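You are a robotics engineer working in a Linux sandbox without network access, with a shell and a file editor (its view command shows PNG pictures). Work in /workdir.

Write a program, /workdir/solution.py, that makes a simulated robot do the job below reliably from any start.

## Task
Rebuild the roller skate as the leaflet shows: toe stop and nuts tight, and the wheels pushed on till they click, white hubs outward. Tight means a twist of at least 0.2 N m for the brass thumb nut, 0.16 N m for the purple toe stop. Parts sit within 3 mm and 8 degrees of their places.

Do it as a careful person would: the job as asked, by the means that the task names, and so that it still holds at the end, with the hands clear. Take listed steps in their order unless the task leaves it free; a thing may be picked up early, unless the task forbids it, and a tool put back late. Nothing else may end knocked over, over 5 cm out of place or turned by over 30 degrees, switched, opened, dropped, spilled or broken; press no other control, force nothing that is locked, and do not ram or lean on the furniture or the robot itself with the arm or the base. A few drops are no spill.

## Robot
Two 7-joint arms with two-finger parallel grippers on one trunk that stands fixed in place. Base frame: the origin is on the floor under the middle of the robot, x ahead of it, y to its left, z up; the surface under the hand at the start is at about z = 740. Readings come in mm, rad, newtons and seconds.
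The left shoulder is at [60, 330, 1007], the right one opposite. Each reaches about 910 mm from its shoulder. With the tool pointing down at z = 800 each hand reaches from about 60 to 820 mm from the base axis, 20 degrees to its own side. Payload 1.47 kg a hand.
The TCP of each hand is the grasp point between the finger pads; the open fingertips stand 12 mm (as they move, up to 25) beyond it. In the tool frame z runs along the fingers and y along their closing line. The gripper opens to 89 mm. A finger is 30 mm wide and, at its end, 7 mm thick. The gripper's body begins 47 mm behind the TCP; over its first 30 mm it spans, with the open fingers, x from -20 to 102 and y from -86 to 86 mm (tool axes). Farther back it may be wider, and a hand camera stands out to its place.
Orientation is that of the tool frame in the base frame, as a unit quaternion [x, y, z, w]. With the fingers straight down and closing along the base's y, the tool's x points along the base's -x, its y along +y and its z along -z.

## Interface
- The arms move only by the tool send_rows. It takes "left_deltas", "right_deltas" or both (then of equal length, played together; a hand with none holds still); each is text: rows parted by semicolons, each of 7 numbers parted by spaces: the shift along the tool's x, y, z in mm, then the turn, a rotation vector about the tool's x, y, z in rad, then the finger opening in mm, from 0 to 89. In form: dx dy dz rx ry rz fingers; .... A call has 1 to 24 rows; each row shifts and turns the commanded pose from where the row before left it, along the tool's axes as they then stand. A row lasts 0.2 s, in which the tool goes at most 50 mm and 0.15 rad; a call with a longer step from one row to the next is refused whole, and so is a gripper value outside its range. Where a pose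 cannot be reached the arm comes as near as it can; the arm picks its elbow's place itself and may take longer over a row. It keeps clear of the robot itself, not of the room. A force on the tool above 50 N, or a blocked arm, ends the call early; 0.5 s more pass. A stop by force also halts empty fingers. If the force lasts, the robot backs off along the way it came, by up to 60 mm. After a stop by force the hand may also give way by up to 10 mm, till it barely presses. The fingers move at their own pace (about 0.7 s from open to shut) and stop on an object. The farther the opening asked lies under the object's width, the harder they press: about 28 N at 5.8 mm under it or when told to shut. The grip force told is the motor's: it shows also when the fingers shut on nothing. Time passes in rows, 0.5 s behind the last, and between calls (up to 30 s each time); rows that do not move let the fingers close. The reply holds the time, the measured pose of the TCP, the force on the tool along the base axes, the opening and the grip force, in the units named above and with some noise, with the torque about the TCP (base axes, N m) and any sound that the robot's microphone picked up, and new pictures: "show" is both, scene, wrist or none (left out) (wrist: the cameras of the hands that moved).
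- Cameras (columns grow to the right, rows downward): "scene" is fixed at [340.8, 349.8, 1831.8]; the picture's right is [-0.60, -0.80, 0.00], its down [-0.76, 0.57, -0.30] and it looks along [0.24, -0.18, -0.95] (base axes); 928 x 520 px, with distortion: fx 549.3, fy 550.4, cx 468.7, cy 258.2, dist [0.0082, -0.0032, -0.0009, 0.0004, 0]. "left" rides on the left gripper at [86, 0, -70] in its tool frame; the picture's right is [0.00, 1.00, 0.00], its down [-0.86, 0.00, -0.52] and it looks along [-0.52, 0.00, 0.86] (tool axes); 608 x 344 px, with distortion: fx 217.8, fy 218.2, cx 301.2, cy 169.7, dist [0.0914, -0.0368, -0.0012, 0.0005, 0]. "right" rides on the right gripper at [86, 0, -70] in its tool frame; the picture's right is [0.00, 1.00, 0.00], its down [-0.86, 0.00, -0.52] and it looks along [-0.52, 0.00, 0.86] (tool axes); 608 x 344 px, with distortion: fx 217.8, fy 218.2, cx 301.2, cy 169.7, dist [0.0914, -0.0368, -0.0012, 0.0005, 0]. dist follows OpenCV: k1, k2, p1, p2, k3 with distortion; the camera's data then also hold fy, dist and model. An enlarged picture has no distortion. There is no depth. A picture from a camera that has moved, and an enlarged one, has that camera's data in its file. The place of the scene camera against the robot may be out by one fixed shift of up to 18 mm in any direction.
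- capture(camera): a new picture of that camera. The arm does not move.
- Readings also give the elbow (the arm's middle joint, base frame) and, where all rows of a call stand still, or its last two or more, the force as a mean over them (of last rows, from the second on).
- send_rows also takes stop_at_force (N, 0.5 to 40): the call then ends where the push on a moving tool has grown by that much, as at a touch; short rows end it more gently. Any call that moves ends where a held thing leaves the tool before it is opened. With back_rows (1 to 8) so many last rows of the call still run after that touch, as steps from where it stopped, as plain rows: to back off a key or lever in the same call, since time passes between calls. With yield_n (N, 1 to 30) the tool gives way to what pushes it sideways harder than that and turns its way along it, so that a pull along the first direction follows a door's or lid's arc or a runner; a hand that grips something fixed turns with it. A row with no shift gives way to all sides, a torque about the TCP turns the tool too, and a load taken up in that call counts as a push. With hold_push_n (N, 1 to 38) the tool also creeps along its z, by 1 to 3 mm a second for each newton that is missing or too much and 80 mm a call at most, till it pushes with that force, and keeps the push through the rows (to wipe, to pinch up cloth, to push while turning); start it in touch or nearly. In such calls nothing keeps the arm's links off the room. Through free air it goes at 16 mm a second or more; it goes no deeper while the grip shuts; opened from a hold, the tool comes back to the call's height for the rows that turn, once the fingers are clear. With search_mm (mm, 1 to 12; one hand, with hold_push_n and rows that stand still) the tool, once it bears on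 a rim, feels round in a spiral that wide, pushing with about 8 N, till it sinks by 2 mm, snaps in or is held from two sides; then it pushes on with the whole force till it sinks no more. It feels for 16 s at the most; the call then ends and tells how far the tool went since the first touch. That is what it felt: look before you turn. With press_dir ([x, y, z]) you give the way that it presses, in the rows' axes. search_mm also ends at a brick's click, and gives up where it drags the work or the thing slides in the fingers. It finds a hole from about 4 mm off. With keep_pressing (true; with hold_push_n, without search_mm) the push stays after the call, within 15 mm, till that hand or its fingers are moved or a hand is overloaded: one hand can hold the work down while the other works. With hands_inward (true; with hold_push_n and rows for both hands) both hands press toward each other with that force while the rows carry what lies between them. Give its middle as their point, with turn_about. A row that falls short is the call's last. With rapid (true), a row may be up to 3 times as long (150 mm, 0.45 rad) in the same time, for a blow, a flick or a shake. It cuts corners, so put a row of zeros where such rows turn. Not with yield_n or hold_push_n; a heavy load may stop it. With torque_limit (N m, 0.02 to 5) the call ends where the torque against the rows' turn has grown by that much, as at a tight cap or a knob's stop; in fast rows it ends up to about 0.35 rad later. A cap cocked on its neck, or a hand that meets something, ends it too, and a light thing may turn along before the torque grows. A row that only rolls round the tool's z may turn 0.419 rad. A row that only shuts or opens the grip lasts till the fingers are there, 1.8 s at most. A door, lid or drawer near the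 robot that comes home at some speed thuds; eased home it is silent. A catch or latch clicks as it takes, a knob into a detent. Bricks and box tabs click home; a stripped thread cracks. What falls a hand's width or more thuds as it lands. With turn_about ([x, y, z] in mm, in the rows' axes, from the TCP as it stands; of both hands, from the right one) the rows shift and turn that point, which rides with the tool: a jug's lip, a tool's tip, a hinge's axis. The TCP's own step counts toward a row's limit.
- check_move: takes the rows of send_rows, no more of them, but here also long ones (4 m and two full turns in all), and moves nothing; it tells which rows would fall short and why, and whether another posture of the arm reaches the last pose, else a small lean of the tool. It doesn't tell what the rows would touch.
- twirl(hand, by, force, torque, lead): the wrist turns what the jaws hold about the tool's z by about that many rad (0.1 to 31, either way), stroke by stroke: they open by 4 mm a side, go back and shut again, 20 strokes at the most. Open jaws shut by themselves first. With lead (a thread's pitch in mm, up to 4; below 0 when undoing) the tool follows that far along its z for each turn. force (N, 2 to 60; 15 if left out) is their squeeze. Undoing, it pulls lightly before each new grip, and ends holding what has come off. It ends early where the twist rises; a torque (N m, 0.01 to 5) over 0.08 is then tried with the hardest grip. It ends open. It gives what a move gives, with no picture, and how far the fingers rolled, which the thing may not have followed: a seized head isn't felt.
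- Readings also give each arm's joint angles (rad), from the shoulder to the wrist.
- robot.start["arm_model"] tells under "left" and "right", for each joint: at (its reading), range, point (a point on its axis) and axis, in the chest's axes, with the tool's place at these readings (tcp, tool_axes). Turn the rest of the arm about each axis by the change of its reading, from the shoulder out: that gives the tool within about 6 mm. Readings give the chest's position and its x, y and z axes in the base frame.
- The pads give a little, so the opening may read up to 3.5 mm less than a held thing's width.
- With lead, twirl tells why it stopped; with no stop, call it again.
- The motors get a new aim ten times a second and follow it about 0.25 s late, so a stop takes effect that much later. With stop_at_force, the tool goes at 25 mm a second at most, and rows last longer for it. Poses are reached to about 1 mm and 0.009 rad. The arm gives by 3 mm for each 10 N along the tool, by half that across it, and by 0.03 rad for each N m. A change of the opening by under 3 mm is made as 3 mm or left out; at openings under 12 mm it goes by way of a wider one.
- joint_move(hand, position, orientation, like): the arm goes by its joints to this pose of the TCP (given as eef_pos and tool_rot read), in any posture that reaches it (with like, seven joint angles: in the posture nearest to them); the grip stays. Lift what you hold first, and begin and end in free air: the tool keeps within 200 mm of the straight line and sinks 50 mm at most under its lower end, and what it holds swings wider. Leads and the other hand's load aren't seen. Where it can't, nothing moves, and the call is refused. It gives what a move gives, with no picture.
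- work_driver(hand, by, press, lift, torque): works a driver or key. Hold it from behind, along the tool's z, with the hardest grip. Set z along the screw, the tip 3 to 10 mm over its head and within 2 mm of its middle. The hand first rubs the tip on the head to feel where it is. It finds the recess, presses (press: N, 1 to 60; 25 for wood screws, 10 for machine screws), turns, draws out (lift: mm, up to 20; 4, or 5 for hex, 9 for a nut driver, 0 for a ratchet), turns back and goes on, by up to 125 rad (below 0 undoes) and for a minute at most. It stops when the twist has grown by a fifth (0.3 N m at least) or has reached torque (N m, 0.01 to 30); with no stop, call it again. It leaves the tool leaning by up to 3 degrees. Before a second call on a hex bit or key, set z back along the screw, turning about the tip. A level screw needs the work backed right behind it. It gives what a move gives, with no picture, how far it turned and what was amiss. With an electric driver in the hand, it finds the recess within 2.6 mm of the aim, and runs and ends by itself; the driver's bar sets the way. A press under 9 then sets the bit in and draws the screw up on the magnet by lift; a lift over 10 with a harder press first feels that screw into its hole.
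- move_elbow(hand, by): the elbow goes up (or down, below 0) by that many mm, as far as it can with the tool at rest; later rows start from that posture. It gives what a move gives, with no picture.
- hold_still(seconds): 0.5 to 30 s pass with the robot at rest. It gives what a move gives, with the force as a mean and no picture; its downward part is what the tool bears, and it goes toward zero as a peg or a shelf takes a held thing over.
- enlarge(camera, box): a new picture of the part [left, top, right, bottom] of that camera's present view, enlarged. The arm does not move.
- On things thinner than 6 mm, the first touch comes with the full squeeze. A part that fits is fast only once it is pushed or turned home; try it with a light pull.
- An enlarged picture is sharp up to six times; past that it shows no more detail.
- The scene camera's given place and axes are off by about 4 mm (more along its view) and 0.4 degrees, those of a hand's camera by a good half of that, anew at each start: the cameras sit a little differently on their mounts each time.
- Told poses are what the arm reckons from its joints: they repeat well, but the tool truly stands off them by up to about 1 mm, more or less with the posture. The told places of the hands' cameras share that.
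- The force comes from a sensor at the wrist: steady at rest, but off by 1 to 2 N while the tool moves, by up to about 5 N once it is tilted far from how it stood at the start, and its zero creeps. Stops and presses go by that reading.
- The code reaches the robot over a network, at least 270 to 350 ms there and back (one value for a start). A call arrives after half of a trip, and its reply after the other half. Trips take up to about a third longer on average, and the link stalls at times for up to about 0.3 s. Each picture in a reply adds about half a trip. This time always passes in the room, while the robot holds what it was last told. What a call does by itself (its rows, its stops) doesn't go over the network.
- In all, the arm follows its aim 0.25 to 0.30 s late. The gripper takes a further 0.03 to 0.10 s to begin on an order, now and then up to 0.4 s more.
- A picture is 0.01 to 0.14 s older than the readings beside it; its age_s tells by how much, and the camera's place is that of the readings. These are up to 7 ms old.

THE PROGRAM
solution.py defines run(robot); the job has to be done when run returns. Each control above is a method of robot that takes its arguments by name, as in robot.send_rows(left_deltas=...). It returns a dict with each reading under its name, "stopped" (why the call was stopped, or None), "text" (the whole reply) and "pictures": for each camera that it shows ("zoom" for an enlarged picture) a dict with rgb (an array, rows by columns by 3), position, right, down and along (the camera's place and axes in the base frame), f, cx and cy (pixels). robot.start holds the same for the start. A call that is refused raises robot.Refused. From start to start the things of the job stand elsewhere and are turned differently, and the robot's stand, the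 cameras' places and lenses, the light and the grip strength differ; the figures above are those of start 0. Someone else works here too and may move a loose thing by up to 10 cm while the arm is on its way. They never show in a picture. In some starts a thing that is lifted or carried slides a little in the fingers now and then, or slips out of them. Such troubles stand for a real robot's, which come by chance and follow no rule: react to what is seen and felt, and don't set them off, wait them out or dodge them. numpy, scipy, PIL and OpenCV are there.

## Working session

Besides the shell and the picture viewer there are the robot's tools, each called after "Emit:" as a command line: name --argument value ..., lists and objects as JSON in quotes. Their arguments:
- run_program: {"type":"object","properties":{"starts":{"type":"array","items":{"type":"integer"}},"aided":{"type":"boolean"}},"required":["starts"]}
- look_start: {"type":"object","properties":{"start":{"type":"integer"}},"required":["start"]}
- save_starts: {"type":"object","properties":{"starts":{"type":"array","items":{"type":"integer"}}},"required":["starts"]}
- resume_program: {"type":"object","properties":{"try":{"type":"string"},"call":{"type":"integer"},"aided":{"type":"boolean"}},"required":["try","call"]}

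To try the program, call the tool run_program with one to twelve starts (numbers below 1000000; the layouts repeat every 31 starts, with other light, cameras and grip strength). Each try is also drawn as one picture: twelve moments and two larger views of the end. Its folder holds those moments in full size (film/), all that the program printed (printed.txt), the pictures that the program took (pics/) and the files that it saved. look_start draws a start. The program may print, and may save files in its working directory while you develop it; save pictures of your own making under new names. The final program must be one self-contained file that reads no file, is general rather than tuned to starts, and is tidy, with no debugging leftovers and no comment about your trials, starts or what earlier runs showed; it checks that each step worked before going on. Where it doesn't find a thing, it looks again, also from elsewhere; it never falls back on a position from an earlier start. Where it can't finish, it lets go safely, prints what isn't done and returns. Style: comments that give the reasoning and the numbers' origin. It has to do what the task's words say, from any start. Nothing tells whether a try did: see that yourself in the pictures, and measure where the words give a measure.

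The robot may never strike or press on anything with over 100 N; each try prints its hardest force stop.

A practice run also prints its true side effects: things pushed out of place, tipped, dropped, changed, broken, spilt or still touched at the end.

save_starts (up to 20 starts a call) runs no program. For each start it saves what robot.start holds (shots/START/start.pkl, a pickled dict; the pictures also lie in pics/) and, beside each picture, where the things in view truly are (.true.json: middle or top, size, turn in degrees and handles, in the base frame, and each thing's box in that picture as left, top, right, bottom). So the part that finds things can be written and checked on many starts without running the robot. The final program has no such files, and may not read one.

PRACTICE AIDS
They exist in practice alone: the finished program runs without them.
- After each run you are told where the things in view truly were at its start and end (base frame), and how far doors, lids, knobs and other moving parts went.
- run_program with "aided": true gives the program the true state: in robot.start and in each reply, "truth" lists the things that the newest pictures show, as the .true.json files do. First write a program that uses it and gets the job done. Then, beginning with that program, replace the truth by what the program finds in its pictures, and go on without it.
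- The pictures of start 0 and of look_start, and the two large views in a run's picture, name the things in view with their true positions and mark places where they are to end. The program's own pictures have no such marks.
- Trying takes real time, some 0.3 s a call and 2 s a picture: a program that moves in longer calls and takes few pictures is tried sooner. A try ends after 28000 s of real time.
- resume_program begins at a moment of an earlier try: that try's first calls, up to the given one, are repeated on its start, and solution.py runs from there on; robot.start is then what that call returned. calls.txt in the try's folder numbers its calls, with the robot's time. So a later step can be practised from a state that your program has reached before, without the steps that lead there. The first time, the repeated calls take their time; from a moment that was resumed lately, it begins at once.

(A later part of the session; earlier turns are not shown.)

```bash
cd /workdir/dev; awk '/== front brass/{f=1} f' ../runs/059_start112/log.txt | sed 's/array//g; s/  */ /g' | cut -c1-200 | head -150
```

```text
== front brass thumb nut: right cost 5.79 from [ 818.68 -109.32 755.91] z [ 0.62 -0.17 -0.77] -> [ 0.64 0.06 -0.77] arc 150
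903.4 r move<rise<use p[ 600.3 -455.5 1046.2] F[-0.2 0.1 -0.1] M[-0.02 -0.02 -0.01] g37.6 q-0.1 -0.0 -0.1 1.9 0.0 0.9 -0.1
905.5 r swing<take<attempt p[ 813.6 -106.9 1045.7] F[ 0.1 -0.1 0.3] M[ 0.01 0.05 -0.01] g37.6 q0.5 0.8 -0.3 1.0 -0.3 0.9 0.8
907.8 r move<take<attempt p[ 813.2 -107.8 846.8] F[-0.3 0.3 -0.1] M[-0.04 -0.03 -0.03] g46.4 q0.6 1.0 -0.3 1.2 -0.4 0.4 1.0
 pick brass thumb nut 0.63 (([ 819.19, -111.2 , 756.85]), ([ 0.51, -1.87, 0.94]), ([ 0., -0., 0.]))
912.2 r move<take<attempt p[ 813.6 -109.8 781.6] F[-0.4 0.3 0.1] M[-0.04 -0.02 -0.01] g46.4 q0.6 1.1 -0.4 1.2 -0.4 0.4 1.1
913.7 r fingers<take<attempt p[ 813.6 -109.6 781.9] F[-0.3 0.4 0.1] M[-0.04 -0.02 -0.01] g26.8 q0.6 1.1 -0.4 1.2 -0.4 0.4 1.1
918.8 r move<carry<slide_on p[ 529. -400.1 1003.9] F[-0.5 0.4 -0.3] M[-0.05 -0.03 -0.04] g26.8 q0.4 -0.4 -0.6 2.6 -0.1 0.2 -0.2
 held 0.62 [0.63 0.15 0.12] [0.08 0.04 0. ] slid 0.66 [0.8 0.22 1.5 ] [0.89 0.5 0.07]
 host 0.85 [-0.3 -0.63 0.65] pin 0.75 [-0.06 -0.04 0. ]
923.0 r move<slide_on<attempt p[ 548.7 -399.1 995.7] F[-0.5 0.3 -0.3] M[-0.03 -0.04 -0.03] g26.8 q0.5 -0.3 -0.6 2.6 -0.0 0.2 -0.3
929.8 r press<slide_on<attempt p[ 543.7 -403.6 997.2] F[-0.5 0.4 -0.1] M[-0.03 -0.05 -0.03] g0.0 q0.4 -0.4 -0.6 2.6 -0.1 0.2 -0.2 the right tool went since the first touch: [-5.5, -2.9, 5.0] stopped i
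 felt 15.25 [-6.02 -3.99 15.25]
front brass thumb nut: the brass thumb nut slipped out of the fingers; trying again
931.3 r move<rise<use p[ 516.6 -399.3 1045.6] F[-0.3 0.4 -0.2] M[-0.04 -0.04 -0.05] g0.0 q0.3 -0.5 -0.5 2.6 -0.1 0.4 -0.2
933.1 r swing<overlook<sightings p[ 542.6 -421.3 1046. ] F[-0.4 0.2 0. ] M[-0.04 -0.04 0. ] g0.0 q-0.2 -0.3 -0.0 2.3 -0.0 0.7 -0.0
935.0 r fingers<overlook<sightings p[ 542.4 -421.4 1045.9] F[-0.3 0.1 0. ] M[-0.03 -0.03 0. ] g88.8 q-0.2 -0.3 -0.0 2.3 -0.0 0.7 -0.0
 wide brass thumb nut [ 586.03 -427.42 902.94] [[556.0, -398.0, 955.0], [529.0, -371.0, 907.0], [586.0, -427.0, 906.0], [643.0, -484.0, 906.0]]
 stray 0.6 [ 556.33 -398.5 963.18] [-0.07 0.01 1. ]
941.0 r move<measure<sightings p[ 364.7 -367.9 1045.2] F[-0.3 0.4 -0.1] M[-0.06 -0.03 -0.02] g88.8 q-0.1 -1.0 0.0 2.7 0.0 1.0 0.1
 two looks 0.53 [ 556.76 -398.86 965.92] [-0. -0. 1.] leaning 0.59 [ 556.77 -398.8 966.01] [-0.03 -0.01 1. ]
 air 220.1
 room -0.5 True
== front brass thumb nut: right cost 4.23 from [ 556.77 -398.8 966.01] z [ 0.07 -0.51 -0.86] -> [-0.41 0.29 -0.87] arc 170
948.2 r swing<take<attempt p[ 555.5 -396.5 1046.4] F[-0.4 0.2 -0.5] M[-0.07 -0.03 0.01] g88.8 q0.1 0.0 0.0 1.9 -0.6 1.3 1.8
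949.7 r move<take<attempt p[ 555.4 -396.5 1011.4] F[-0.3 0.3 -0.5] M[-0.09 -0.04 0.02] g46.4 q0.1 0.0 0.0 2.0 -0.6 1.2 1.8
 pick brass thumb nut 0.49 (([ 556.92, -400.46, 967.14]), ([ 0.15, -1.66, 1.14]), ([-0., 0., -0.]))
952.3 r move<take<attempt p[ 555.8 -398.3 991.7] F[-0.3 0.2 -0.5] M[-0.07 -0.02 0.03] g46.4 q0.1 0.0 0.0 2.0 -0.6 1.1 1.8
953.8 r fingers<take<attempt p[ 555.4 -398.3 992. ] F[-2.2 -0.1 -0.1] M[-0.09 0.02 0.03] g26.0 q0.1 0.0 0.0 2.0 -0.6 1.1 1.8
955.5 r move<carry<slide_on p[ 556.7 -398.7 1010.9] F[-0.4 0.1 -0.7] M[-0.07 -0.04 0.02] g0.0 q0.1 0.0 0.0 1.9 -0.6 1.2 1.7 stopped in row 4 (right hand): the held thing left the tool; the commanded p
front brass thumb nut: the brass thumb nut slipped out of the fingers; trying again
957.2 r move<rise<use p[ 535.4 -395.5 1046.6] F[-0.4 0.3 -0.6] M[-0.09 -0.04 0.02] g0.0 q0.1 -0.0 0.0 1.9 -0.5 1.3 1.7
960.1 r swing<overlook<sightings p[ 541.7 -421.8 1045.9] F[-0.4 0.4 -0.3] M[-0.08 -0.06 -0.01] g0.0 q-0.2 -0.3 -0.0 2.3 0.0 0.7 -0.0
961.8 r fingers<overlook<sightings p[ 541.8 -421.6 1045.9] F[-0.3 0.3 -0.2] M[-0.07 -0.03 -0.02] g88.8 q-0.2 -0.3 -0.0 2.3 0.0 0.7 -0.0
 wide brass thumb nut [ 586.03 -427.42 902.94] [[556.0, -398.0, 955.0], [529.0, -371.0, 907.0], [586.0, -427.0, 906.0], [643.0, -484.0, 906.0]]
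 stray 0.59 [ 556.68 -398.61 963.66] [-0.08 0.01 1. ]
967.9 r move<measure<sightings p[ 366.2 -367.4 1045.8] F[-0.3 0.2 -0.2] M[-0.04 -0.04 -0.01] g88.8 q-0.1 -1.0 0.0 2.7 0.0 1.0 0.1
 two looks 0.55 [ 556.81 -398.85 964.89] [-0. 0. 1.] leaning 0.6 [ 556.46 -398.6 963.36] [-0.04 0.03 1. ]
 air 219.4
 room -1.6 True
== front brass thumb nut: right cost 4.38 from [ 556.81 -398.85 964.89] z [-0.03 -0.34 -0.94] -> [ 0.34 0.03 -0.94] arc 170
975.6 r swing<take<attempt p[ 555.9 -401.1 1045.6] F[-0.4 0.1 -0.6] M[-0.05 -0.03 0.02] g88.8 q0.0 0.1 -0.0 1.7 -0.4 1.4 1.8
977.1 r move<take<attempt p[ 556. -400.7 1008.2] F[-0.2 0.3 -0.4] M[-0.07 0. 0.01] g46.0 q0.0 0.1 -0.0 1.8 -0.4 1.3 1.8
 pick brass thumb nut 0.43 (([ 556.78, -399.92, 964.16]), ([-0.02, -1.07, -0.73]), ([-0., -0., -0.]))
979.6 r move<take<attempt p[ 556.1 -402.2 990.5] F[-0.3 0.3 -0.3] M[-0.06 -0.02 0.01] g46.0 q0.0 0.1 -0.0 1.9 -0.4 1.2 1.8
981.1 r fingers<take<attempt p[ 555.9 -402. 990.6] F[-1.6 0.4 -0.2] M[-0.06 0.03 0. ] g26.8 q0.0 0.1 -0.0 1.9 -0.4 1.2 1.8
982.9 r move<carry<slide_on p[ 554.8 -402.1 1009.9] F[-0.4 0.2 -0.8] M[-0.08 -0.04 0.02] g0.0 q0.0 0.1 -0.0 1.9 -0.3 1.2 1.7 stopped in row 5 (right hand): the held thing left the tool; the commanded 
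front brass thumb nut: the brass thumb nut slipped out of the fingers; trying again
984.5 r move<rise<use p[ 533.5 -399.1 1046.4] F[-0.2 0.2 -0.4] M[-0.06 -0.02 0.01] g0.0 q0.0 -0.0 -0.0 1.9 -0.3 1.3 1.6
987.4 r swing<overlook<sightings p[ 542.4 -421.8 1046.2] F[-0.1 0.5 -0.2] M[-0.09 -0.02 -0.04] g0.0 q-0.2 -0.3 -0.0 2.3 -0.0 0.7 0.0
989.1 r fingers<overlook<sightings p[ 542.5 -421.6 1045.8] F[-0.3 0.4 -0.2] M[-0.07 -0.04 -0.03] g88.8 q-0.2 -0.3 -0.0 2.3 -0.0 0.7 0.0
 wide brass thumb nut [ 586.03 -427.42 902.94] [[556.0, -398.0, 955.0], [529.0, -371.0, 907.0], [586.0, -427.0, 906.0], [643.0, -484.0, 906.0]]
 stray 0.63 [ 556.56 -398.56 963.28] [-0.07 0.01 1. ]
995.2 r move<measure<sightings p[ 365. -367.6 1045.2] F[-0.3 0.3 -0.3] M[-0.06 -0.04 -0.02] g88.8 q-0.1 -1.0 0.0 2.7 0.0 1.0 0.1
 two looks 0.54 [ 556.87 -398.86 965.07] [-0. -0. 1.] leaning 0.63 [ 556.56 -398.56 963.27] [-0.07 0.01 1. ]
 air 216.9
 room -2.3 True
== front brass thumb nut: right cost 4.96 from [ 556.56 -398.56 963.27] z [ 0.03 0.12 -0.99] -> [-0.14 0.1 -0.98] arc 160
1002.9 r swing<take<attempt p[ 554.9 -391. 1045.1] F[-0.3 0.2 -0.3] M[-0.03 -0.04 0. ] g88.8 q-0.2 0.1 -0.0 1.8 0.1 1.3 -1.9
1004.4 r move<take<attempt p[ 554.4 -391.7 1006.8] F[-0.2 0.1 -0.1] M[-0.02 -0.02 -0.01] g46.0 q-0.2 0.1 -0.0 1.9 0.1 1.2 -1.9
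 pick brass thumb nut 0.41 (([ 555.4 , -399.87, 961.83]), ([-1.15, -1.32, -1.44]), ([0., 0., 0.]))
1007.0 r move<take<attempt p[ 553.4 -391.6 987.3] F[-0.2 0.2 -0.1] M[-0.03 -0.03 0. ] g46.0 q-0.2 0.1 -0.0 1.9 0.1 1.2 -1.9
1008.4 r fingers<take<attempt p[ 554.5 -391.5 987.8] F[ 3. 0.2 -0.2] M[-0.05 -0.07 0.01] g26.4 q-0.2 0.1 -0.0 1.9 0.1 1.2 -1.9
1010.2 r move<carry<slide_on p[ 554.6 -393.1 1009.6] F[-0.4 0. -0.4] M[ 0. -0.05 0. ] g0.0 q-0.2 0.1 -0.0 1.8 0.1 1.2 -2.0 stopped in row 5 (right hand): the held thing left the tool; the commanded po
front brass thumb nut: the brass thumb nut slipped out of the fingers; trying again
1011.7 r move<rise<use p[ 532.7 -390.2 1046.1] F[-0.3 0.1 -0.5] M[-0.01 -0.04 -0.01] g0.0 q-0.2 -0.0 -0.0 1.8 0.1 1.3 -2.0
1015.0 r swing<overlook<sightings p[ 541.9 -421.6 1045.8] F[-0.4 0.4 -0.2] M[-0.08 -0.06 -0.03] g0.0 q-0.2 -0.3 0.0 2.3 0.0 0.7 -0.0
1016.7 r fingers<overlook<sightings p[ 542.1 -421.4 1046. ] F[-0.4 0.3 -0.2] M[-0.05 -0.05 -0.01] g88.8 q-0.2 -0.3 0.0 2.3 0.0 0.7 -0.0
 wide brass thumb nut [ 586.03 -427.42 902.94] [[556.0, -398.0, 955.0], [529.0, -371.0, 907.0], [586.0, -427.0, 906.0], [643.0, -484.0, 906.0]]
 stray 0.63 [ 556.1 -398.63 963.26] [-0.07 -0.01 1. ]
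1022.6 r move<measure<sightings p[ 365.2 -368.4 1045.4] F[-0.4 0.2 -0.1] M[-0.05 -0.04 -0.01] g88.8 q-0.2 -1.0 0.0 2.7 0.0 1.0 0.0
 two looks 0.57 [ 556.48 -398.92 965.3 ] [-0. 0. 1.] leaning 0.63 [ 556.1 -398.63 963.28] [-0.07 -0.01 1. ]
 air 216.9
 room -2.4 True
== front brass thumb nut: right cost 5.86 from [ 556.1 -398.63 963.28] z [ 0.04 -0.06 -1. ] -> [-0. 0. -1.] arc 150
1030.1 r swing<take<attempt p[ 553.9 -388.4 1045.9] F[-0.5 0.3 -0.2] M[-0.07 -0.06 0. ] g88.4 q-0.1 0.0 -0.0 1.8 -0.1 1.3 -1.8
1031.6 r move<take<attempt p[ 553.7 -388.2 1006. ] F[-0.5 0.3 -0.3] M[-0.06 -0.05 0. ] g46.0 q-0.1 0.0 -0.0 1.9 -0.1 1.2 -1.8
 pick brass thumb nut 0.39 (([ 555.76, -400.82, 961.58]), ([-0.34, -2.19, -1.7 ]), ([ 0., -0., 0.]))
1034.3 r move<take<attempt p[ 552.5 -388.9 984.6] F[-0.4 0.2 -0.1] M[-0.04 -0.04 0. ] g46.0 q-0.1 0.0 -0.0 2.0 -0.1 1.1 -1.8
1035.8 r fingers<take<attempt p[ 553.4 -388.7 985.1] F[2.3 0.7 0. ] M[-0.04 -0.1 0.01] g26.4 q-0.1 0.0 -0.0 2.0 -0.1 1.1 -1.8
1039.1 r move<carry<slide_on p[ 558.6 -398.9 1000.7] F[-0.4 0.3 -0.6] M[-0.06 -0.04 -0.01] g26.0 q-0.1 0.1 -0.0 1.8 0.0 1.2 -2.7
 held 0.31 [-0.24 -0.54 0.13] [-0.03 -0.06 -0. ] slid 0.79 [-1.45 -0.62 -1.78] [ 1.26 -4.05 0.05]
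 host 0.58 [-1.92 -1.02 0.29] pin 0.55 [-0.14 0.1 -0. ]
1043.7 r move<slide_on<attempt p[ 543.3 -391.3 993.1] F[-0.4 0.3 -0.7] M[-0.05 -0.06 0.01] g26.0 q-0.1 -0.0 -0.0 2.0 -0.0 1.1 -2.7
1051.2 r press<slide_on<attempt p[ 545. -392.5 985.5] F[-0.7 -0.1 0.5] M[-0.07 -0.05 0. ] g25.6 q-0.1 -0.0 -0.0 2.0 -0.0 1.1 -2.6 the right tool went since the first touch: [1.6, -0.6, -2.3] stopped i
 felt 6.31 [-1.37 -0.2 6.31]
1052.2 r fingers<screw<attempt p[ 545. -392.5 985.5] F[-0.6 -0.1 -0.1] M[-0.06 -0.04 0. ] g25.6 q-0.1 -0.0 -0.0 2.0 -0.0 1.1 -2.6
1057.3 r move<turn<screw p[ 569.5 -400.5 984.8] F[ 2.9 -0.2 2.2] M[-0.04 -0.03 0.02] g25.6 q-0.0 0.2 -0.1 1.7 -0.0 1.3 -0.0
 stroke 8.7 False 150 [-1.55 -0.6 7.99] F [ 2.9 -0.2 2.2] 25.6
1059.0 r fingers<screw<attempt p[ 569.5 -400.5 984.6] F[-0.4 0.3 -0.4] M[-0.06 -0.03 0. ] g36.8 q-0.0 0.2 -0.1 1.7 -0.0 1.3 -0.0
1062.3 r move<turn<screw p[ 549.2 -394.4 985.4] F[-0.2 0.2 -0.3] M[-0.04 -0.02 -0.01] g36.8 q-0.1 0.1 0.0 1.9 -0.0 1.2 -2.7
1063.6 r move<feel_top<screw p[ 548.8 -394.6 998.6] F[-0.4 0.3 -0.5] M[-0.06 -0.05 -0.01] g36.8 q-0.1 0.1 0.0 1.9 -0.0 1.2 -2.7
1065.1 r fingers<feel_top<screw p[ 548.9 -394.6 998.4] F[-0.4 0.3 -0.5] M[-0.07 -0.04 -0.02] g0.0 q-0.1 0.1 0.0 1.9 -0.0 1.2 -2.7
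1067.6 r press<feel_top<screw p[ 548.8 -394.3 992.5] F[-3. 0.5 6.1] M[-0.07 0.03 0. ] g0.0 q-0.1 0.1 0.0 1.9 -0.0 1.2 -2.7
1068.7 r move<ease<press p[ 548.3 -394.3 992.5] F[1. 0.4 2.1] M[-0.04 -0.06 0. ] g0.0 q-0.1 0.1 0.0 1.9 -0.0 1.2 -2.7
1069.8 r move<ease<press p[ 548.2 -394.3 992.5] F[1.4 0.4 2.3] M[-0.04 -0.06 0. ] g0.0 q-0.1 0.1 0.0 1.9 -0.0 1.2 -2.7
1070.9 r move<ease<press p[ 548.6 -394.4 992.5] F[-1.1 0.1 0.9] M[-0.04 -0.02 0. ] g0.0 q-0.1 0.1 0.0 1.9 -0.0 1.2 -2.7
1072.0 r move<feel_top<screw p[ 548.8 -394.1 996.7] F[-0.4 0.4 -0.4] M[-0.08 -0.04 0. ] g0.0 q-0.1 0.1 0.0 1.9 -0.0 1.2 -2.7
1073.4 r fingers<feel_top<screw p[ 548.9 -394.1 996.8] F[-0.4 0.4 -0.4] M[-0.08 -0.04 0. ] g36.8 q-0.1 0.1 0.0 1.9 -0.0 1.2 -2.7
 top -1.15
1074.5 r move<turn<screw p[ 547.9 -394.1 985.7] F[-0.3 0.3 -0.3] M[-0.07 -0.03 0. ] g36.8 q-0.1 0.1 0.0 1.9 0.0 1.2 -2.7
1076.0 r fingers<screw<attempt p[ 547.5 -393.8 985.5] F[-0.8 -1.4 -0.1] M[-0.11 -0.02 -0.02] g26.4 q-0.1 0.1 0.0 1.9 0.0 1.2 -2.7
1081.5 r move<turn<screw p[ 565.8 -400.5 984.6] F[ 3. -1.3 1.7] M[-0.14 -0.14 0.03] g26.0 q-0.0 0.1 -0.1 1.8 0.0 1.2 -0.1
 stroke 8.07 False 150 [-1.4 -0.54 7.91] F [ 3. -1.3 1.7] 26.0
1083.2 r fingers<screw<attempt p[ 565.8 -400.5 984.5] F[-0.5 0.4 -0.2] M[-0.08 -0.05 0. ] g36.8 q-0.0 0.1 -0.1 1.8 0.0 1.2 -0.1
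1086.5 r move<turn<screw p[ 548.5 -393.4 985.1] F[-0.4 0.2 -0.3] M[-0.05 -0.03 0. ] g36.8 q-0.1 0.1 0.0 1.9 -0.0 1.2 -2.7
1087.8 r fingers<screw<attempt p[ 548.2 -393.8 985. ] F[-1.4 -0.9 0. ] M[-0.1 -0.03 0. ] g26.4 q-0.1 0.1 0.0 1.9 -0.0 1.2 -2.7
1093.3 r move<turn<screw p[ 566.1 -400.7 984.4] F[ 2.4 -1.1 2.1] M[-0.11 -0.07 0.04] g26.4 q-0.1 0.1 -0.1 1.8 0.0 1.2 -0.1
 stroke 7.45 False 150 [-1.76 -0.81 7.66] F [ 2.4 -1.1 2.1] 26.4
1094.6 r fingers<screw<attempt p[ 564.8 -399.7 983.1] F[-0.6 0.5 -0.4] M[-0.1 -0.06 0. ] g36.4 q-0.1 0.1 -0.1 1.8 0.0 1.2 -0.1
1097.9 r move<turn<screw p[ 548.7 -393.8 983.6] F[-0.2 0.4 -0.3] M[-0.08 -0.01 -0.01] g36.4 q-0.1 0.1 0.0 1.9 0.0 1.2 -2.7
1099.2 r fingers<screw<attempt p[ 548.3 -394.3 984.1] F[-2. -0.8 -0.1] M[-0.13 -0.01 -0.02] g26.8 q-0.1 0.1 0.0 1.9 0.0 1.2 -2.7
1105.2 r move<turn<screw p[ 565.8 -400.6 983.3] F[ 3.3 -1.8 1.8] M[-0.06 -0.14 0.03] g26.8 q-0.1 0.1 -0.1 1.8 0.0 1.2 -0.1
 stroke 6.82 False 150 [-1.49 -0.57 6.57] F [ 3.3 -1.8 1.8] 26.8
1107.3 r fingers<screw<attempt p[ 565.7 -400.6 983.1] F[-0.3 0.5 -0.2] M[-0.09 -0.02 -0.02] g36.8 q-0.1 0.1 -0.1 1.8 0.0 1.2 -0.1
1110.6 r move<turn<screw p[ 548.9 -394. 983.1] F[-0.4 0.5 -0.2] M[-0.09 -0.03 0. ] g36.8 q-0.2 0.1 0.0 1.9 0.0 1.2 -2.7
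1111.9 r fingers<screw<attempt p[ 548.5 -394.5 983.1] F[ 0.3 -1.9 -0.3] M[-0.15 0. -0.02] g26.8 q-0.2 0.1 0.0 1.9 0.0 1.2 -2.7
1119.1 r move<turn<screw p[ 565.2 -400.5 982.4] F[ 2.5 -2.5 2.1] M[-0.12 -0.05 0.05] g26.8 q-0.1 0.1 -0.1 1.9 0.0 1.2 -0.1
 stroke 6.2 False 150 [-1.07 -0.28 5.64] F [ 2.5 -2.5 2.1] 26.8
1120.8 r fingers<screw<attempt p[ 565.2 -400.5 982.3] F[-0.5 0.3 -0.1] M[-0.07 -0.05 0. ] g36.8 q-0.1 0.1 -0.1 1.9 0.0 1.2 -0.1
1124.1 r move<turn<screw p[ 548.4 -393.9 983.1] F[-0.4 0.4 -0.1] M[-0.08 -0.04 -0.01] g36.8 q-0.2 0.1 0.0 1.9 0.0 1.1 -2.7
1125.4 r fingers<screw<attempt p[ 548.2 -394.2 983. ] F[-1.4 -0.4 0.1] M[-0.12 0. -0.02] g26.8 q-0.2 0.1 0.0 1.9 -0.0 1.2 -2.7
1132.8 r move<turn<screw p[ 565.7 -400.6 982.3] F[ 2.6 -2.1 1.7] M[-0.12 -0.07 0.04] g26.8 q-0.1 0.1 -0.1 1.9 0.0 1.2 -0.1
 stroke 5.58 False 150 [-1.54 -0.47 5.54] F [ 2.6 -2.1 1.7] 26.8
1134.5 r fingers<screw<attempt p[ 565.7 -400.6 982.2] F[-0.3 0.3 -0.3] M[-0.07 -0.02 -0.01] g36.8 q-0.1 0.1 -0.1 1.9 0.0 1.2 -0.1
1137.8 r move<turn<screw p[ 548.7 -393.6 982.2] F[-0.5 0.2 -0.4] M[-0.06 -0.05 -0.01] g36.8 q-0.2 0.1 0.0 1.9 0.0 1.1 -2.7
1139.1 r fingers<screw<attempt p[ 548.3 -394.2 982.2] F[-2. -1.2 0. ] M[-0.11 0. -0.02] g26.0 q-0.2 0.1 0.0 1.9 -0.0 1.1 -2.7
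1145.0 r move<turn<screw p[ 565.5 -400.7 981.4] F[ 2.3 -2.3 1.9] M[-0.04 -0.11 0.03] g26.0 q-0.1 0.1 -0.1 1.9 0.0 1.2 -0.1
 stroke 4.95 False 150 [-1.39 -0.26 4.65] F [ 2.3 -2.3 1.9] 26.0
1146.7 r fingers<screw<attempt p[ 565.5 -400.7 981.3] F[-0.4 0.4 -0.3] M[-0.08 -0.02 -0.01] g36.8 q-0.1 0.1 -0.1 1.9 0.0 1.2 -0.1
1150.0 r move<turn<screw p[ 548.3 -393.5 981.1] F[-0.3 0.2 -0.2] M[-0.06 -0.02 0. ] g36.8 q-0.2 0.1 0.0 1.9 0.0 1.1 -2.7
1151.3 r fingers<screw<attempt p[ 547.8 -394.2 981.3] F[-1.4 -1.3 0.2] M[-0.12 0.01 -0.04] g26.0 q-0.2 0.1 0.0 1.9 0.0 1.1 -2.7
1157.6 r move<turn<screw p[ 565.5 -400.5 980.7] F[ 3.5 -2.2 1.7] M[-0.12 -0.01 0.04] g25.6 q-0.1 0.1 -0.1 1.9 0.0 1.1 -0.1
 stroke 4.33 False 150 [-1.4 -0.48 3.9 ] F [ 3.5 -2.2 1.7] 25.6
1159.3 r fingers<screw<attempt p[ 565.5 -400.5 980.5] F[-0.4 0.5 -0.2] M[-0.11 -0.03 -0.01] g36.8 q-0.1 0.1 -0.1 1.9 0.0 1.1 -0.1
1162.5 r move<turn<screw p[ 548.2 -393.9 980.7] F[-0.3 0.3 -0.3] M[-0.08 -0.03 0. ] g36.8 q-0.2 0.1 0.0 1.9 0.0 1.1 -2.7
1163.8 r move<feel_top<screw p[ 548. -393.8 994. ] F[-0.5 0.1 -0.4] M[-0.05 -0.06 -0.02] g36.8 q-0.2 0.1 0.0 1.9 0.0 1.2 -2.7
1165.3 r fingers<feel_top<screw p[ 548. -393.8 993.8] F[-0.4 0.3 -0.4] M[-0.08 -0.03 -0.02] g0.0 q-0.2 0.1 0.0 1.9 0.0 1.2 -2.7
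1167.8 r press<feel_top<screw p[ 548.1 -393.8 988.3] F[-3.8 0.7 6.2] M[-0.08 0.04 -0.03] g0.0 q-0.2 0.1 0.0 1.9 -0.0 1.2 -2.7
1168.9 r move<ease<press p[ 547.7 -393.9 988.4] F[0.9 0.3 1.8] M[-0.06 -0.08 -0.01] g0.0 q-0.2 0.1 0.0 1.9 0.0 1.2 -2.7
1170.0 r move<ease<press p[ 547.3 -393.8 988.3] F[-0.3 0.4 1. ] M[-0.08 -0.04 0. ] g0.0 q-0.2 0.1 0.0 1.9 -0.0 1.2 -2.7
1171.0 r move<feel_top<screw p[ 547.6 -393.7 992.1] F[-0.5 0.3 -0.5] M[-0.07 -0.05 -0.02] g0.0 q-0.2 0.1 0.0 1.9 0.0 1.2 -2.7
1172.5 r fingers<feel_top<screw p[ 547.8 -393.7 992. ] F[-0.6 0.3 -0.5] M[-0.06 -0.06 -0.01] g36.8 q-0.2 0.1 0.0 1.9 -0.0 1.2 -2.7
 top 0.08
1173.6 r move<turn<screw p[ 548.1 -393.5 980.3] F[-0.6 0.4 -0.1] M[-0.09 -0.06 -0.01] g36.8 q-0.2 0.1 0.0 1.9 -0.0 1.2 -2.7
1174.9 r fingers<screw<attempt p[ 547.8 -393.9 980.1] F[-0.8 -0.1 -0.2] M[-0.11 -0.05 -0.01] g26.4 q-0.2 0.1 0.0 1.9 -0.0 1.2 -2.7
1180.4 r move<turn<screw p[ 565.2 -400.6 979.6] F[2.4 0.3 2. ] M[-0.08 -0.05 0.03] g26.0 q-0.1 0.1 -0.1 1.9 0.0 1.2 -0.0
 stroke 3.78 False 151 [-0.99 -0.26 2.87] F [2.4 0.3 2. ] 26.0
1181.7 r fingers<screw<attempt p[ 564.1 -399.7 978.6] F[-0.4 0.4 -0.4] M[-0.09 -0.04 -0.01] g36.8 q-0.1 0.1 -0.1 1.9 0.0 1.2 -0.0
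1185.0 r move<turn<screw p[ 547.9 -393.6 978.9] F[-0.4 0.3 -0.3] M[-0.09 -0.02 0. ] g36.8 q-0.2 0.1 0.0 1.9 -0.0 1.1 -2.7
```

```bash
cd /workdir/dev; awk '/== rear brass/{f=1} f' ../runs/059_start117/log.txt | sed 's/array//g; s/  */ /g' | cut -c1-200 | head -60
```

```text
== rear brass thumb nut: left cost 5.76 from [732.12 482.85 756.42] z [ 0.48 -0.43 -0.77] -> [ 0.49 0.42 -0.77] arc 120
650.4 r move<rise<use p[ 650.4 93.4 1044.2] F[ 0. -0.2 0. ] M[ 0.01 -0.02 0.03] g38.0 q0.9 0.5 -0.3 1.5 -0.3 0.6 0.7
652.7 r swing<park<use p[ 472.1 -411.3 1110.1] F[-0.2 0.7 -0.1] M[-0.12 -0.04 -0.06] g38.0 q-0.2 -0.6 -0.0 2.3 0.0 0.9 -0.0
655.2 l swing<take<attempt p[ 728.4 486.3 1044.5] F[ 0. -0.2 -0.1] M[0.02 0. 0.05] g38.0 q-0.6 0.5 0.3 1.3 0.6 1.0 -1.3
657.5 l move<take<attempt p[728.1 486.6 846.6] F[-0.2 0. 0. ] M[-0.01 -0.01 0.04] g46.0 q-0.6 0.7 0.3 1.6 0.7 0.7 -1.6
 pick brass thumb nut 0.64 (([732.5 , 481.73, 757.12]), ([ 0.38, -1.12, 0.71]), ([-0., 0., 0.]))
661.8 l move<take<attempt p[728.8 485.5 782.5] F[-0.3 0.1 -0.1] M[-0.02 -0.03 0.04] g46.0 q-0.6 0.9 0.4 1.5 0.7 0.6 -1.7
663.0 l fingers<take<attempt p[728.7 485.6 782.6] F[-0.3 -0.1 -0.1] M[-0.02 -0.01 0.05] g26.8 q-0.6 0.9 0.4 1.5 0.7 0.6 -1.7
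669.6 l move<carry<slide_on p[ 739.5 95.8 1008. ] F[ 0. 0. -0.4] M[ 0.03 -0.01 0.02] g26.8 q0.7 0.7 -0.3 1.1 -0.5 1.1 1.4
671.4 l move<carry<slide_on p[ 739.4 94.2 1003.8] F[-0.1 -0.2 -0.2] M[0.02 0. 0.03] g26.8 q0.7 0.7 -0.3 1.1 -0.5 1.1 1.4
 held 0.62 [1.21 0.15 0.24] [0.01 0.03 0. ] slid 0.62 [ 1.05 0.34 -2.14] [ 0.1 -2.51 0.01]
 host 0.91 [-0.29 -0.44 1.79] pin 0.89 [0.01 0.02 0. ]
675.8 l move<slide_on<attempt p[754.3 106.8 996.1] F[-0.4 -0.2 -0.2] M[ 0.03 -0.03 0.01] g26.8 q0.6 0.7 -0.3 1.1 -0.5 1.1 1.4
678.5 l press<slide_on<attempt p[753.2 105. 997.3] F[-0.3 -0.1 -0.1] M[ 0.03 -0.05 0. ] g0.0 q0.7 0.7 -0.3 1.1 -0.5 1.1 1.4 the left tool went since the first touch: [1.0, 0.8, -1.7] stopped in row 2 
 felt 15.31 [-1.65 -0.99 15.31]
rear brass thumb nut: the brass thumb nut slipped out of the fingers; trying again
679.9 l move<rise<use p[ 727.6 113.1 1043. ] F[-0.1 -0.2 -0.6] M[ 0.08 -0.04 0.02] g0.0 q0.7 0.6 -0.3 1.2 -0.5 1.1 1.4
682.5 l swing<overlook<sightings p[ 672.9 127.7 1045.6] F[-0.1 0. 0.1] M[ 0.01 -0.01 0.03] g0.0 q0.3 0.2 0.0 1.7 0.0 0.8 -0.0
684.2 l fingers<overlook<sightings p[ 673.1 127.5 1045.2] F[0. 0. 0.] M[0.01 0. 0.03] g88.8 q0.3 0.2 0.0 1.7 0.0 0.8 -0.0
 wide brass thumb nut [717.4 110.92 901.75] [[759.0, 111.0, 954.0], [637.0, 110.0, 905.0], [717.0, 111.0, 905.0], [797.0, 112.0, 905.0]]
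 stray 0.68 [759.95 111.53 961.27] [-0.03 0.02 1. ]
689.4 l move<measure<sightings p[ 690.3 276. 1045.3] F[-0.3 0. 0. ] M[-0.01 -0.02 0.03] g88.8 q0.1 0.2 -0.0 1.7 0.2 0.8 -0.4
 two looks 0.51 [759.89 111.33 963.24] [0. 0. 1.] leaning 0.51 [759.35 111.52 963.18] [-0.08 0.04 1. ]
 air 217.7
 room -1.8 True
== rear brass thumb nut: left cost 5.96 from [759.89 111.33 963.24] z [ 0.47 -0.17 -0.87] -> [ 0.43 0.25 -0.87] arc 100
696.0 l swing<take<attempt p[ 759.1 111.6 1045.4] F[0.3 0.7 0.2] M[-0.1 0.04 -0.02] g88.8 q0.3 0.5 -0.0 1.3 0.0 0.8 -0.1
697.4 l move<take<attempt p[ 758.4 112.3 1008.5] F[-0.1 0.2 -0.2] M[-0.03 -0.02 0.02] g46.0 q0.3 0.5 -0.0 1.4 0.0 0.7 -0.1
 pick brass thumb nut 0.55 (([760.63, 110.49, 965.73]), ([ 0.74, -0.84, 2.49]), ([-0., -0., -0.]))
699.9 l move<take<attempt p[759.1 111. 989.7] F[-0.2 -0.1 -0.1] M[ 0.01 -0.03 0.05] g46.0 q0.3 0.6 -0.0 1.4 0.0 0.6 -0.1
701.1 l fingers<take<attempt p[759. 110.9 989.8] F[-0.3 -0.2 0. ] M[-0.03 -0.01 0.03] g26.4 q0.3 0.6 -0.0 1.4 0.0 0.6 -0.1
704.5 l move<carry<slide_on p[ 742.6 101.4 1003.5] F[ 0.1 -0.1 -0.4] M[0.03 0.01 0.04] g26.4 q0.7 0.7 -0.4 1.2 -0.2 1.0 1.0
 held 0.56 [ 0.18 -0.11 -0.07] [ 0.01 -0.03 0. ] slid 0.65 [-0.58 -0.17 -2.28] [ 0.04 0.27 -0. ]
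 host 0.82 [ 0.05 -0.41 1.57] pin 0.77 [0.02 0.02 0. ]
708.8 l move<slide_on<attempt p[758.4 109.9 996.9] F[-0.2 0.1 -0.3] M[ 0. -0.01 0.01] g26.4 q0.6 0.7 -0.4 1.1 -0.2 1.0 1.0
714.9 l press<slide_on<attempt p[758.6 110.3 989.8] F[ 0.5 -0.1 0.1] M[ 0. -0.09 0.02] g25.6 q0.6 0.7 -0.4 1.1 -0.2 1.0 1.0 the left tool went since the first touch: [-0.1, 0.1, -0.3] stopped in row 2
 felt 7.34 [ 0.57 -0.3 7.34]
716.0 l fingers<screw<attempt p[758.6 110.3 989.8] F[-0.4 -0.1 -0.1] M[ 0.03 -0.05 0.01] g25.6 q0.6 0.7 -0.4 1.1 -0.2 1.0 1.0
719.7 l move<turn<screw p[759.7 111.4 989. ] F[-1.1 -0.2 -0.2] M[0.01 0.01 0.03] g25.6 q-0.0 0.8 0.4 1.0 0.2 1.1 -1.1
 stroke 8.7 False 100 [-0.35 -0.49 7.87] F [-1.1 -0.2 -0.2] 25.6
720.9 l fingers<screw<attempt p[759.8 111.5 988.7] F[-0.2 0.1 -0.2] M[-0.03 -0.02 0.04] g36.8 q-0.0 0.8 0.4 1.0 0.2 1.1 -1.1
723.6 l move<turn<screw p[758.5 110. 990.3] F[ 0. -0.1 0.1] M[ 0.01 -0.01 0.03] g36.8 q0.6 0.7 -0.3 1.1 -0.2 1.0 1.0
724.9 l move<feel_top<screw p[ 758.5 109.8 1002.8] F[ 0. -0.2 -0.1] M[ 0.04 -0.01 0.03] g36.8 q0.6 0.7 -0.3 1.1 -0.2 1.1 1.0
726.1 l fingers<feel_top<screw p[ 759.3 110.5 1003.2] F[-0.1 0.1 0.2] M[0. 0. 0.01] g0.0 q0.6 0.7 -0.3 1.1 -0.2 1.1 1.0
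728.6 l press<feel_top<screw p[759. 109.8 997.1] F[-2.1 0.8 6.3] M[0. 0.05 0.02] g0.0 q0.6 0.7 -0.3 1.1 -0.2 1.0 1.0
729.8 l move<ease<press p[758.8 110.2 997.1] F[ 1.3 -0.8 4.3] M[-0.01 -0.04 0.03] g0.0 q0.6 0.7 -0.3 1.1 -0.2 1.0 1.0
730.9 l move<ease<press p[758.9 110.1 997.1] F[-0.6 0.4 2.7] M[0.01 0. 0.01] g0.0 q0.6 0.7 -0.3 1.1 -0.2 1.0 1.0
732.0 l move<ease<press p[759. 110.1 997.1] F[0. 0.2 2.3] M[ 0.01 -0.01 0.01] g0.0 q0.6 0.7 -0.3 1.1 -0.2 1.0 1.0
733.0 l move<feel_top<screw p[758.1 110.3 999.2] F[-0.2 0. 0.1] M[ 0. -0.02 0. ] g0.0 q0.6 0.7 -0.3 1.1 -0.2 1.0 1.0
734.5 l fingers<feel_top<screw p[758.3 110.3 999.7] F[-0.1 0. 0. ] M[ 0.02 -0.01 0.01] g36.8 q0.6 0.7 -0.3 1.1 -0.2 1.0 1.0
 top -1.05
735.8 l move<turn<screw p[757.7 110. 988.3] F[ 0.2 0.1 -0.1] M[-0.01 0.02 0.02] g36.8 q0.6 0.7 -0.3 1.1 -0.2 1.0 1.0
737.0 l fingers<screw<attempt p[758. 109.2 988.3] F[ 1.1 -1.2 0.2] M[-0.04 -0.01 -0.01] g26.4 q0.6 0.7 -0.3 1.1 -0.2 1.0 1.0
740.7 l move<turn<screw p[759.2 112.7 987.5] F[-0.4 -0.3 1.9] M[-0.01 -0.01 0.05] g26.4 q-0.1 0.8 0.4 1.0 0.2 1.1 -1.1
 stroke 8.28 False 100 [-0.14 0.58 6.48] F [-0.4 -0.3 1.9] 26.4
742.0 l fingers<screw<attempt p[758.9 112.7 986.3] F[-0.2 0.1 -0.2] M[-0.04 -0.01 0.03] g36.4 q-0.1 0.8 0.4 1.0 0.2 1.1 -1.1
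744.7 l move<turn<screw p[758. 109.8 988.4] F[ 0. 0. -0.1] M[ 0.02 -0.01 0.03] g36.4 q0.6 0.7 -0.3 1.1 -0.2 1.0 1.0
746.0 l fingers<screw<attempt p[758. 109.4 988.1] F[ 0.2 -0.3 -0.2] M[ 0. -0.03 -0.01] g26.8 q0.6 0.7 -0.3 1.1 -0.2 1.0 1.0
749.6 l move<turn<screw p[759. 112.8 987.3] F[-0.7 0.7 1.8] M[-0.03 0.02 0.04] g26.8 q-0.1 0.8 0.4 1.0 0.1 1.1 -1.1
 stroke 7.87 False 100 [-0.19 0.7 6.28] F [-0.7 0.7 1.8] 26.8
```

```bash
cd /workdir/dev; grep '^929.8' ../runs/059_start112/log.txt | cut -c100-; grep '^678.5' ../runs/059_start117/log.txt | cut -c100-; echo; for f in ../runs/0[3-6]*/log.txt; do grep -E '^[0-9]+\.[0-9] |slipped out' $f | awk -v f=$(basename $(dirname $f)) '/slipped out/{print f, p, substr($0,1,28)} {p=$1" "$3}'; done | awk '{print}' | grep -v 'move<carry' ; echo; echo searches; cat ../runs/0[3-6]*/log.txt | grep -c 'went since'; cat ../runs/0[3-6]*/log.txt | grep 'went since' | sed 's/.*went since the first touch: \[[^]]*\]//; s/stops so far: [0-9]*\(, the hardest at [0-9]* N\)\?//; s/left\|right//g; s/[0-9.]\+/N/g' | cut -c1-200 | sort | uniq -c | sort -rn
```

```text
q0.4 -0.4 -0.6 2.6 -0.1 0.2 -0.2 the right tool went since the first touch: [-5.5, -2.9, 5.0] stopped in row 2 (right hand): the held thing left the tool; the commanded pose is now the measured one
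7 0.7 -0.3 1.1 -0.5 1.1 1.4 the left tool went since the first touch: [1.0, 0.8, -1.7] stopped in row 2 (left hand): the held thing left the tool; the commanded pose is now the measured one

032_start11 848.9 swing<park<hand_over rear truck: the truck slippe
034_start17 73.2 fingers<carry<slide_on toe stop: the toe stop slipp
034_start17 335.8 fingers<carry<slide_on lower rear steel washer: the
034_start17 412.0 fingers<carry<slide_on lower front steel washer: th
034_start17 476.7 fingers<carry<slide_on rear orange cushion: the ora
034_start17 549.1 fingers<carry<slide_on front orange cushion: the or
034_start17 625.9 fingers<carry<slide_on rear truck: the truck slippe
034_start17 711.3 fingers<carry<hand_over front truck: the truck slipp
034_start18 68.0 fingers<carry<slide_on toe stop: the toe stop slipp
038_start17 719.1 fingers<carry<hand_over front truck: the truck slipp
038_start17 872.7 fingers<carry<slide_on rear blue cushion: the blue 
038_start17 962.6 fingers<carry<slide_on front blue cushion: the blue
038_start17 1030.0 fingers<carry<slide_on upper rear steel washer: the
039_start16 751.9 fingers<carry<slide_on front truck: the truck slipp
040_start10 752.2 fingers<carry<slide_on rear brass thumb nut: the br
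040_start10 824.1 fingers<screw<attempt rear brass thumb nut: the br
040_start10 889.8 fingers<tighten<screw rear brass thumb nut: the br
040_start10 1632.2 fingers<screw<attempt rear brass thumb nut: the br
041_start10 752.2 fingers<carry<slide_on rear brass thumb nut: the br
041_start10 1252.8 fingers<carry<lay_down front brass thumb nut: the b
041_start10 1756.3 fingers<carry<slide_on rear left wheel: the wheel s
058_start108 738.3 press<slide_on<attempt rear brass thumb nut: the br
059_start112 929.8 press<slide_on<attempt front brass thumb nut: the b
059_start117 678.5 press<slide_on<attempt rear brass thumb nut: the br
060_start111 1274.4 press<slide_on<attempt front brass thumb nut: the b

searches
607
    461  stopped in row N ( hand): it sank and bears again, or is held from two sides; the commanded pose is now the measured one
    130 
     10   stopped in row N ( hand): it sank and bears again, or is held from two sides; the commanded pose is now the measured one
      3  stopped in row N ( hand): the held thing  the tool; the commanded pose is now the measured one
      2  
      1   stopped in row N ( hand): the force on the tool passed its limit at N N (the readings are from after the stop); the commanded pose is now the measured one
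```

```bash
cd /workdir/dev; for f in geo models arm plan job; do diff <(grep -v '#D$' bak9/$f.py) <(grep -v '#D$' $f.py); done; grep -B6 -A3 '^738.3' ../runs/058_start108/log.txt | cut -c1-330
```

```text
80a81
> OVER = pose(R=spin(math.pi * X))
247c248
<     """A wheel's pose with z toward its white hub, if the camera sees enough of one side to tell."""
---
>     """A wheel's pose with z toward its white hub: T itself, unless the picture clearly shows otherwise."""
250c251,254
<     if side * unit(view.eye - face) @ T[:3, 2] < 0.2:
---
>     rings = np.array([circle(face, T[:3, :3], r, r / 12)[0] for r in (12, 21)])  # 75 points each on hub and tyre
>     hidden = np.any([finger.hides(view.eye, ring) for finger in view.screens for ring in rings], 0)
>     seen = view.inside(view.project(rings)).all(0) & ~hidden
>     if side * unit(view.eye - face) @ T[:3, 2] < 0.2 or seen.sum() < 20:
252,254c256,258
<     hub, tyre = (np.median(colours_at(view, circle(face, T[:3, :3], r, 1)[0]), 0) for r in (12, 21))
<     is_white = hub[1] > 0.5 * tyre[0]  # a white hub is about as green as the pink beside it is red, a black one a fifth
<     return T if is_white == (side > 0) else T @ pose(R=spin(math.pi * X))
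---
>     hub, tyre = np.median(colours_at(view, rings[:, seen]), 1)
>     # A white hub is about as green as the pink beside it is red; a black one a fifth, or with a sheen nearly half.
>     return T @ OVER if (hub[1] < 0.5 * tyre[0] if side > 0 else hub[1] > 0.62 * tyre[0]) else T
83d82
< OVER = pose(R=spin(math.pi * X))
31a32,35
>     def room(self, kind, T):
>         """The gap between a part at T and the nearest thing; below 0 if they overlap."""
>         return min(solid.distance(apply(T, kind.skin)).min() for solid in self.solids())
> 
170a175,194
>     def in_place(self, part):
>         """Whether a loose part is still to be seen where it was."""
>         view = self.overlook(part.T[:3, 3]).look(around(apply(part.T, part.kind.middle), part.kind.radius + 15))
>         score, T = recognise(part.kind.shape, [part.T], [view], 5, (3, 3, 2, 0.03, 0.03, 0.03))
>         return score > 0.3
> 
>     def round_up(self, on_pin):
>         """Finds the missing parts. A heavy one may have knocked others off their places, so all are then checked."""
>         missing = [part for part in self.parts if part.T is None]
>         suspect = [part for part in self.parts if part.T is not None and not part.slot
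>                    and any(lost.kind in (TRUCK, WHEEL, TOE_STOP) for lost in missing) and not self.in_place(part)]
>         for part in suspect:
>             part.T = None
>         for part in missing:
>             self.hunt(part, on_pin)
>         for part in suspect:
>             with contextlib.suppress(Defeat):  # it may only be hidden under what fell
>                 self.hunt(part)
>             part.T = part.last
> 
198,199c222
<                 room = min(solid.distance(apply(T, kind.skin)).min() for solid in self.solids())
<                 if stray(T) and abs(room) < 6:  # a real part neither floats nor sinks into things
---
>                 if stray(T) and abs(self.room(kind, T)) < 6:  # a real part neither floats nor sinks into things
225c248
<         air = lowest[2] - self.top_under(lowest if leans else middle)
---
>         air, room = lowest[2] - self.top_under(lowest if leans else middle), self.room(kind, T)
227a251,252
>         elif 0 < room < 8:  # it rests on something, and the two looks may be this far out
>             T = shifted(T, -room * along)
369a395,397
>         if kind is WHEEL and white_side_out(view, T) is not T:
>             part.T = part.last = T @ OVER
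>             raise Trouble('the wheel has its white hub on the other side')
544c572,575
<         self.grip = self.grip._replace(T=inverse(T) @ arm.T)
---
>         right_way = white_side_out(view, T) if kind is WHEEL else T
>         self.grip = self.grip._replace(T=inverse(right_way) @ arm.T)
>         if right_way is not T:
>             raise Trouble('the wheel is held the wrong way round')
643,644c674,675
<         snug, start, limit, peaks = False, 0.0, 0.14, []
<         for stroke in range(70):  # the shortest arc takes about 45
---
>         snug, start, arc, limit, peaks = False, 0.0, plan.arc, 0.14, []
>         for stroke in range(90):  # the shortest arc takes about 60
658,660c689,693
<                 stopped = turn(0, plan.arc, 0.13 if height > pitch else 0.08, 1.0, torque_limit=limit)
<                 from_middle = (inverse(seat) @ arm.T @ inverse(grip))[:3, :3] @ spin(plan.arc / 2 * Z)
<                 angle, loaded = plan.arc / 2 - rotvec_of(from_middle)[2], self.twist(axis)
---
>                 stopped = turn(0, arc, 0.13 if height > pitch else 0.08, 1.0, torque_limit=limit)
>                 from_middle = (inverse(seat) @ arm.T @ inverse(grip))[:3, :3] @ spin(arc / 2 * Z)
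>                 angle, loaded = arc / 2 - rotvec_of(from_middle)[2], self.twist(axis)
>                 if stopped == OUT_OF_REACH:  # the arm has picked another posture than planned: shorter strokes
>                     stopped, arc = None, max(angle - 0.1, 0.6)
732,734c765
<         for part in self.parts:
<             if part.T is None:
<                 self.hunt(part, [self.seat(slot) @ pose(out * Z) for out in np.linspace(0, slot.entry, 4)])
---
>         self.round_up([self.seat(slot) @ pose(out * Z) for out in np.linspace(0, slot.entry, 4)])
718.2 l fingers<take<attempt p[717.2 426.6 781.7] F[ 0.7  0.  -1. ] M[-0.08  0.   -0.05] g26.9 q-0.6 0.8 0.3 1.6 0.7 0.6 -1.8
724.1 l move<carry<slide_on p[ 738.4  110.6 1009.3] F[ 0.9 -0.1 -1.9] M[0.11 0.02 0.05] g26.9 q0.6 0.7 -0.3 1.2 -0.4 1.1 1.2
725.5 l move<carry<slide_on p[ 739.2   94.1 1002. ] F[ 0.9  0.  -2. ] M[ 0.12 -0.01  0.04] g26.9 q0.7 0.7 -0.3 1.2 -0.5 1.1 1.4
  held 0.63 [0.84 0.16 0.13] [ 0.03  0.07 -0.  ] slid 0.65 [ 0.77  0.17 -0.34] [0.36 0.97 0.01]
  host 0.89 [-0.41 -0.36  1.9 ] pin 0.85 [ 0.   -0.06  0.  ]
729.4 l move<slide_on<attempt p[754.1 106.1 994.6] F[ 0.8  0.3 -2.1] M[ 0.1  -0.04  0.03] g26.9 q0.7 0.7 -0.3 1.1 -0.5 1.0 1.4
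738.3 l press<slide_on<attempt p[ 754.8  102.4 1000.1] F[ 0.7  0.2 -0.7] M[ 0.14 -0.01  0.05] g0.0 q0.7 0.7 -0.3 1.1 -0.5 1.1 1.4 the left tool went since the first touch: [0.3, -2.5, 3.4] stopped in row 2 (left hand): the held thing left the tool; the commanded pose is now the measured one
  felt 19.5 [-1.99 -3.1  19.5 ]
rear brass thumb nut: the brass thumb nut slipped out of the fingers; trying again
739.9 l move<rise<use p[ 729.4  110.8 1043.2] F[ 1.4  0.  -2.3] M[ 0.17 -0.01  0.07] g0.0 q0.7 0.6 -0.3 1.2 -0.5 1.1 1.3 heard: thud
```

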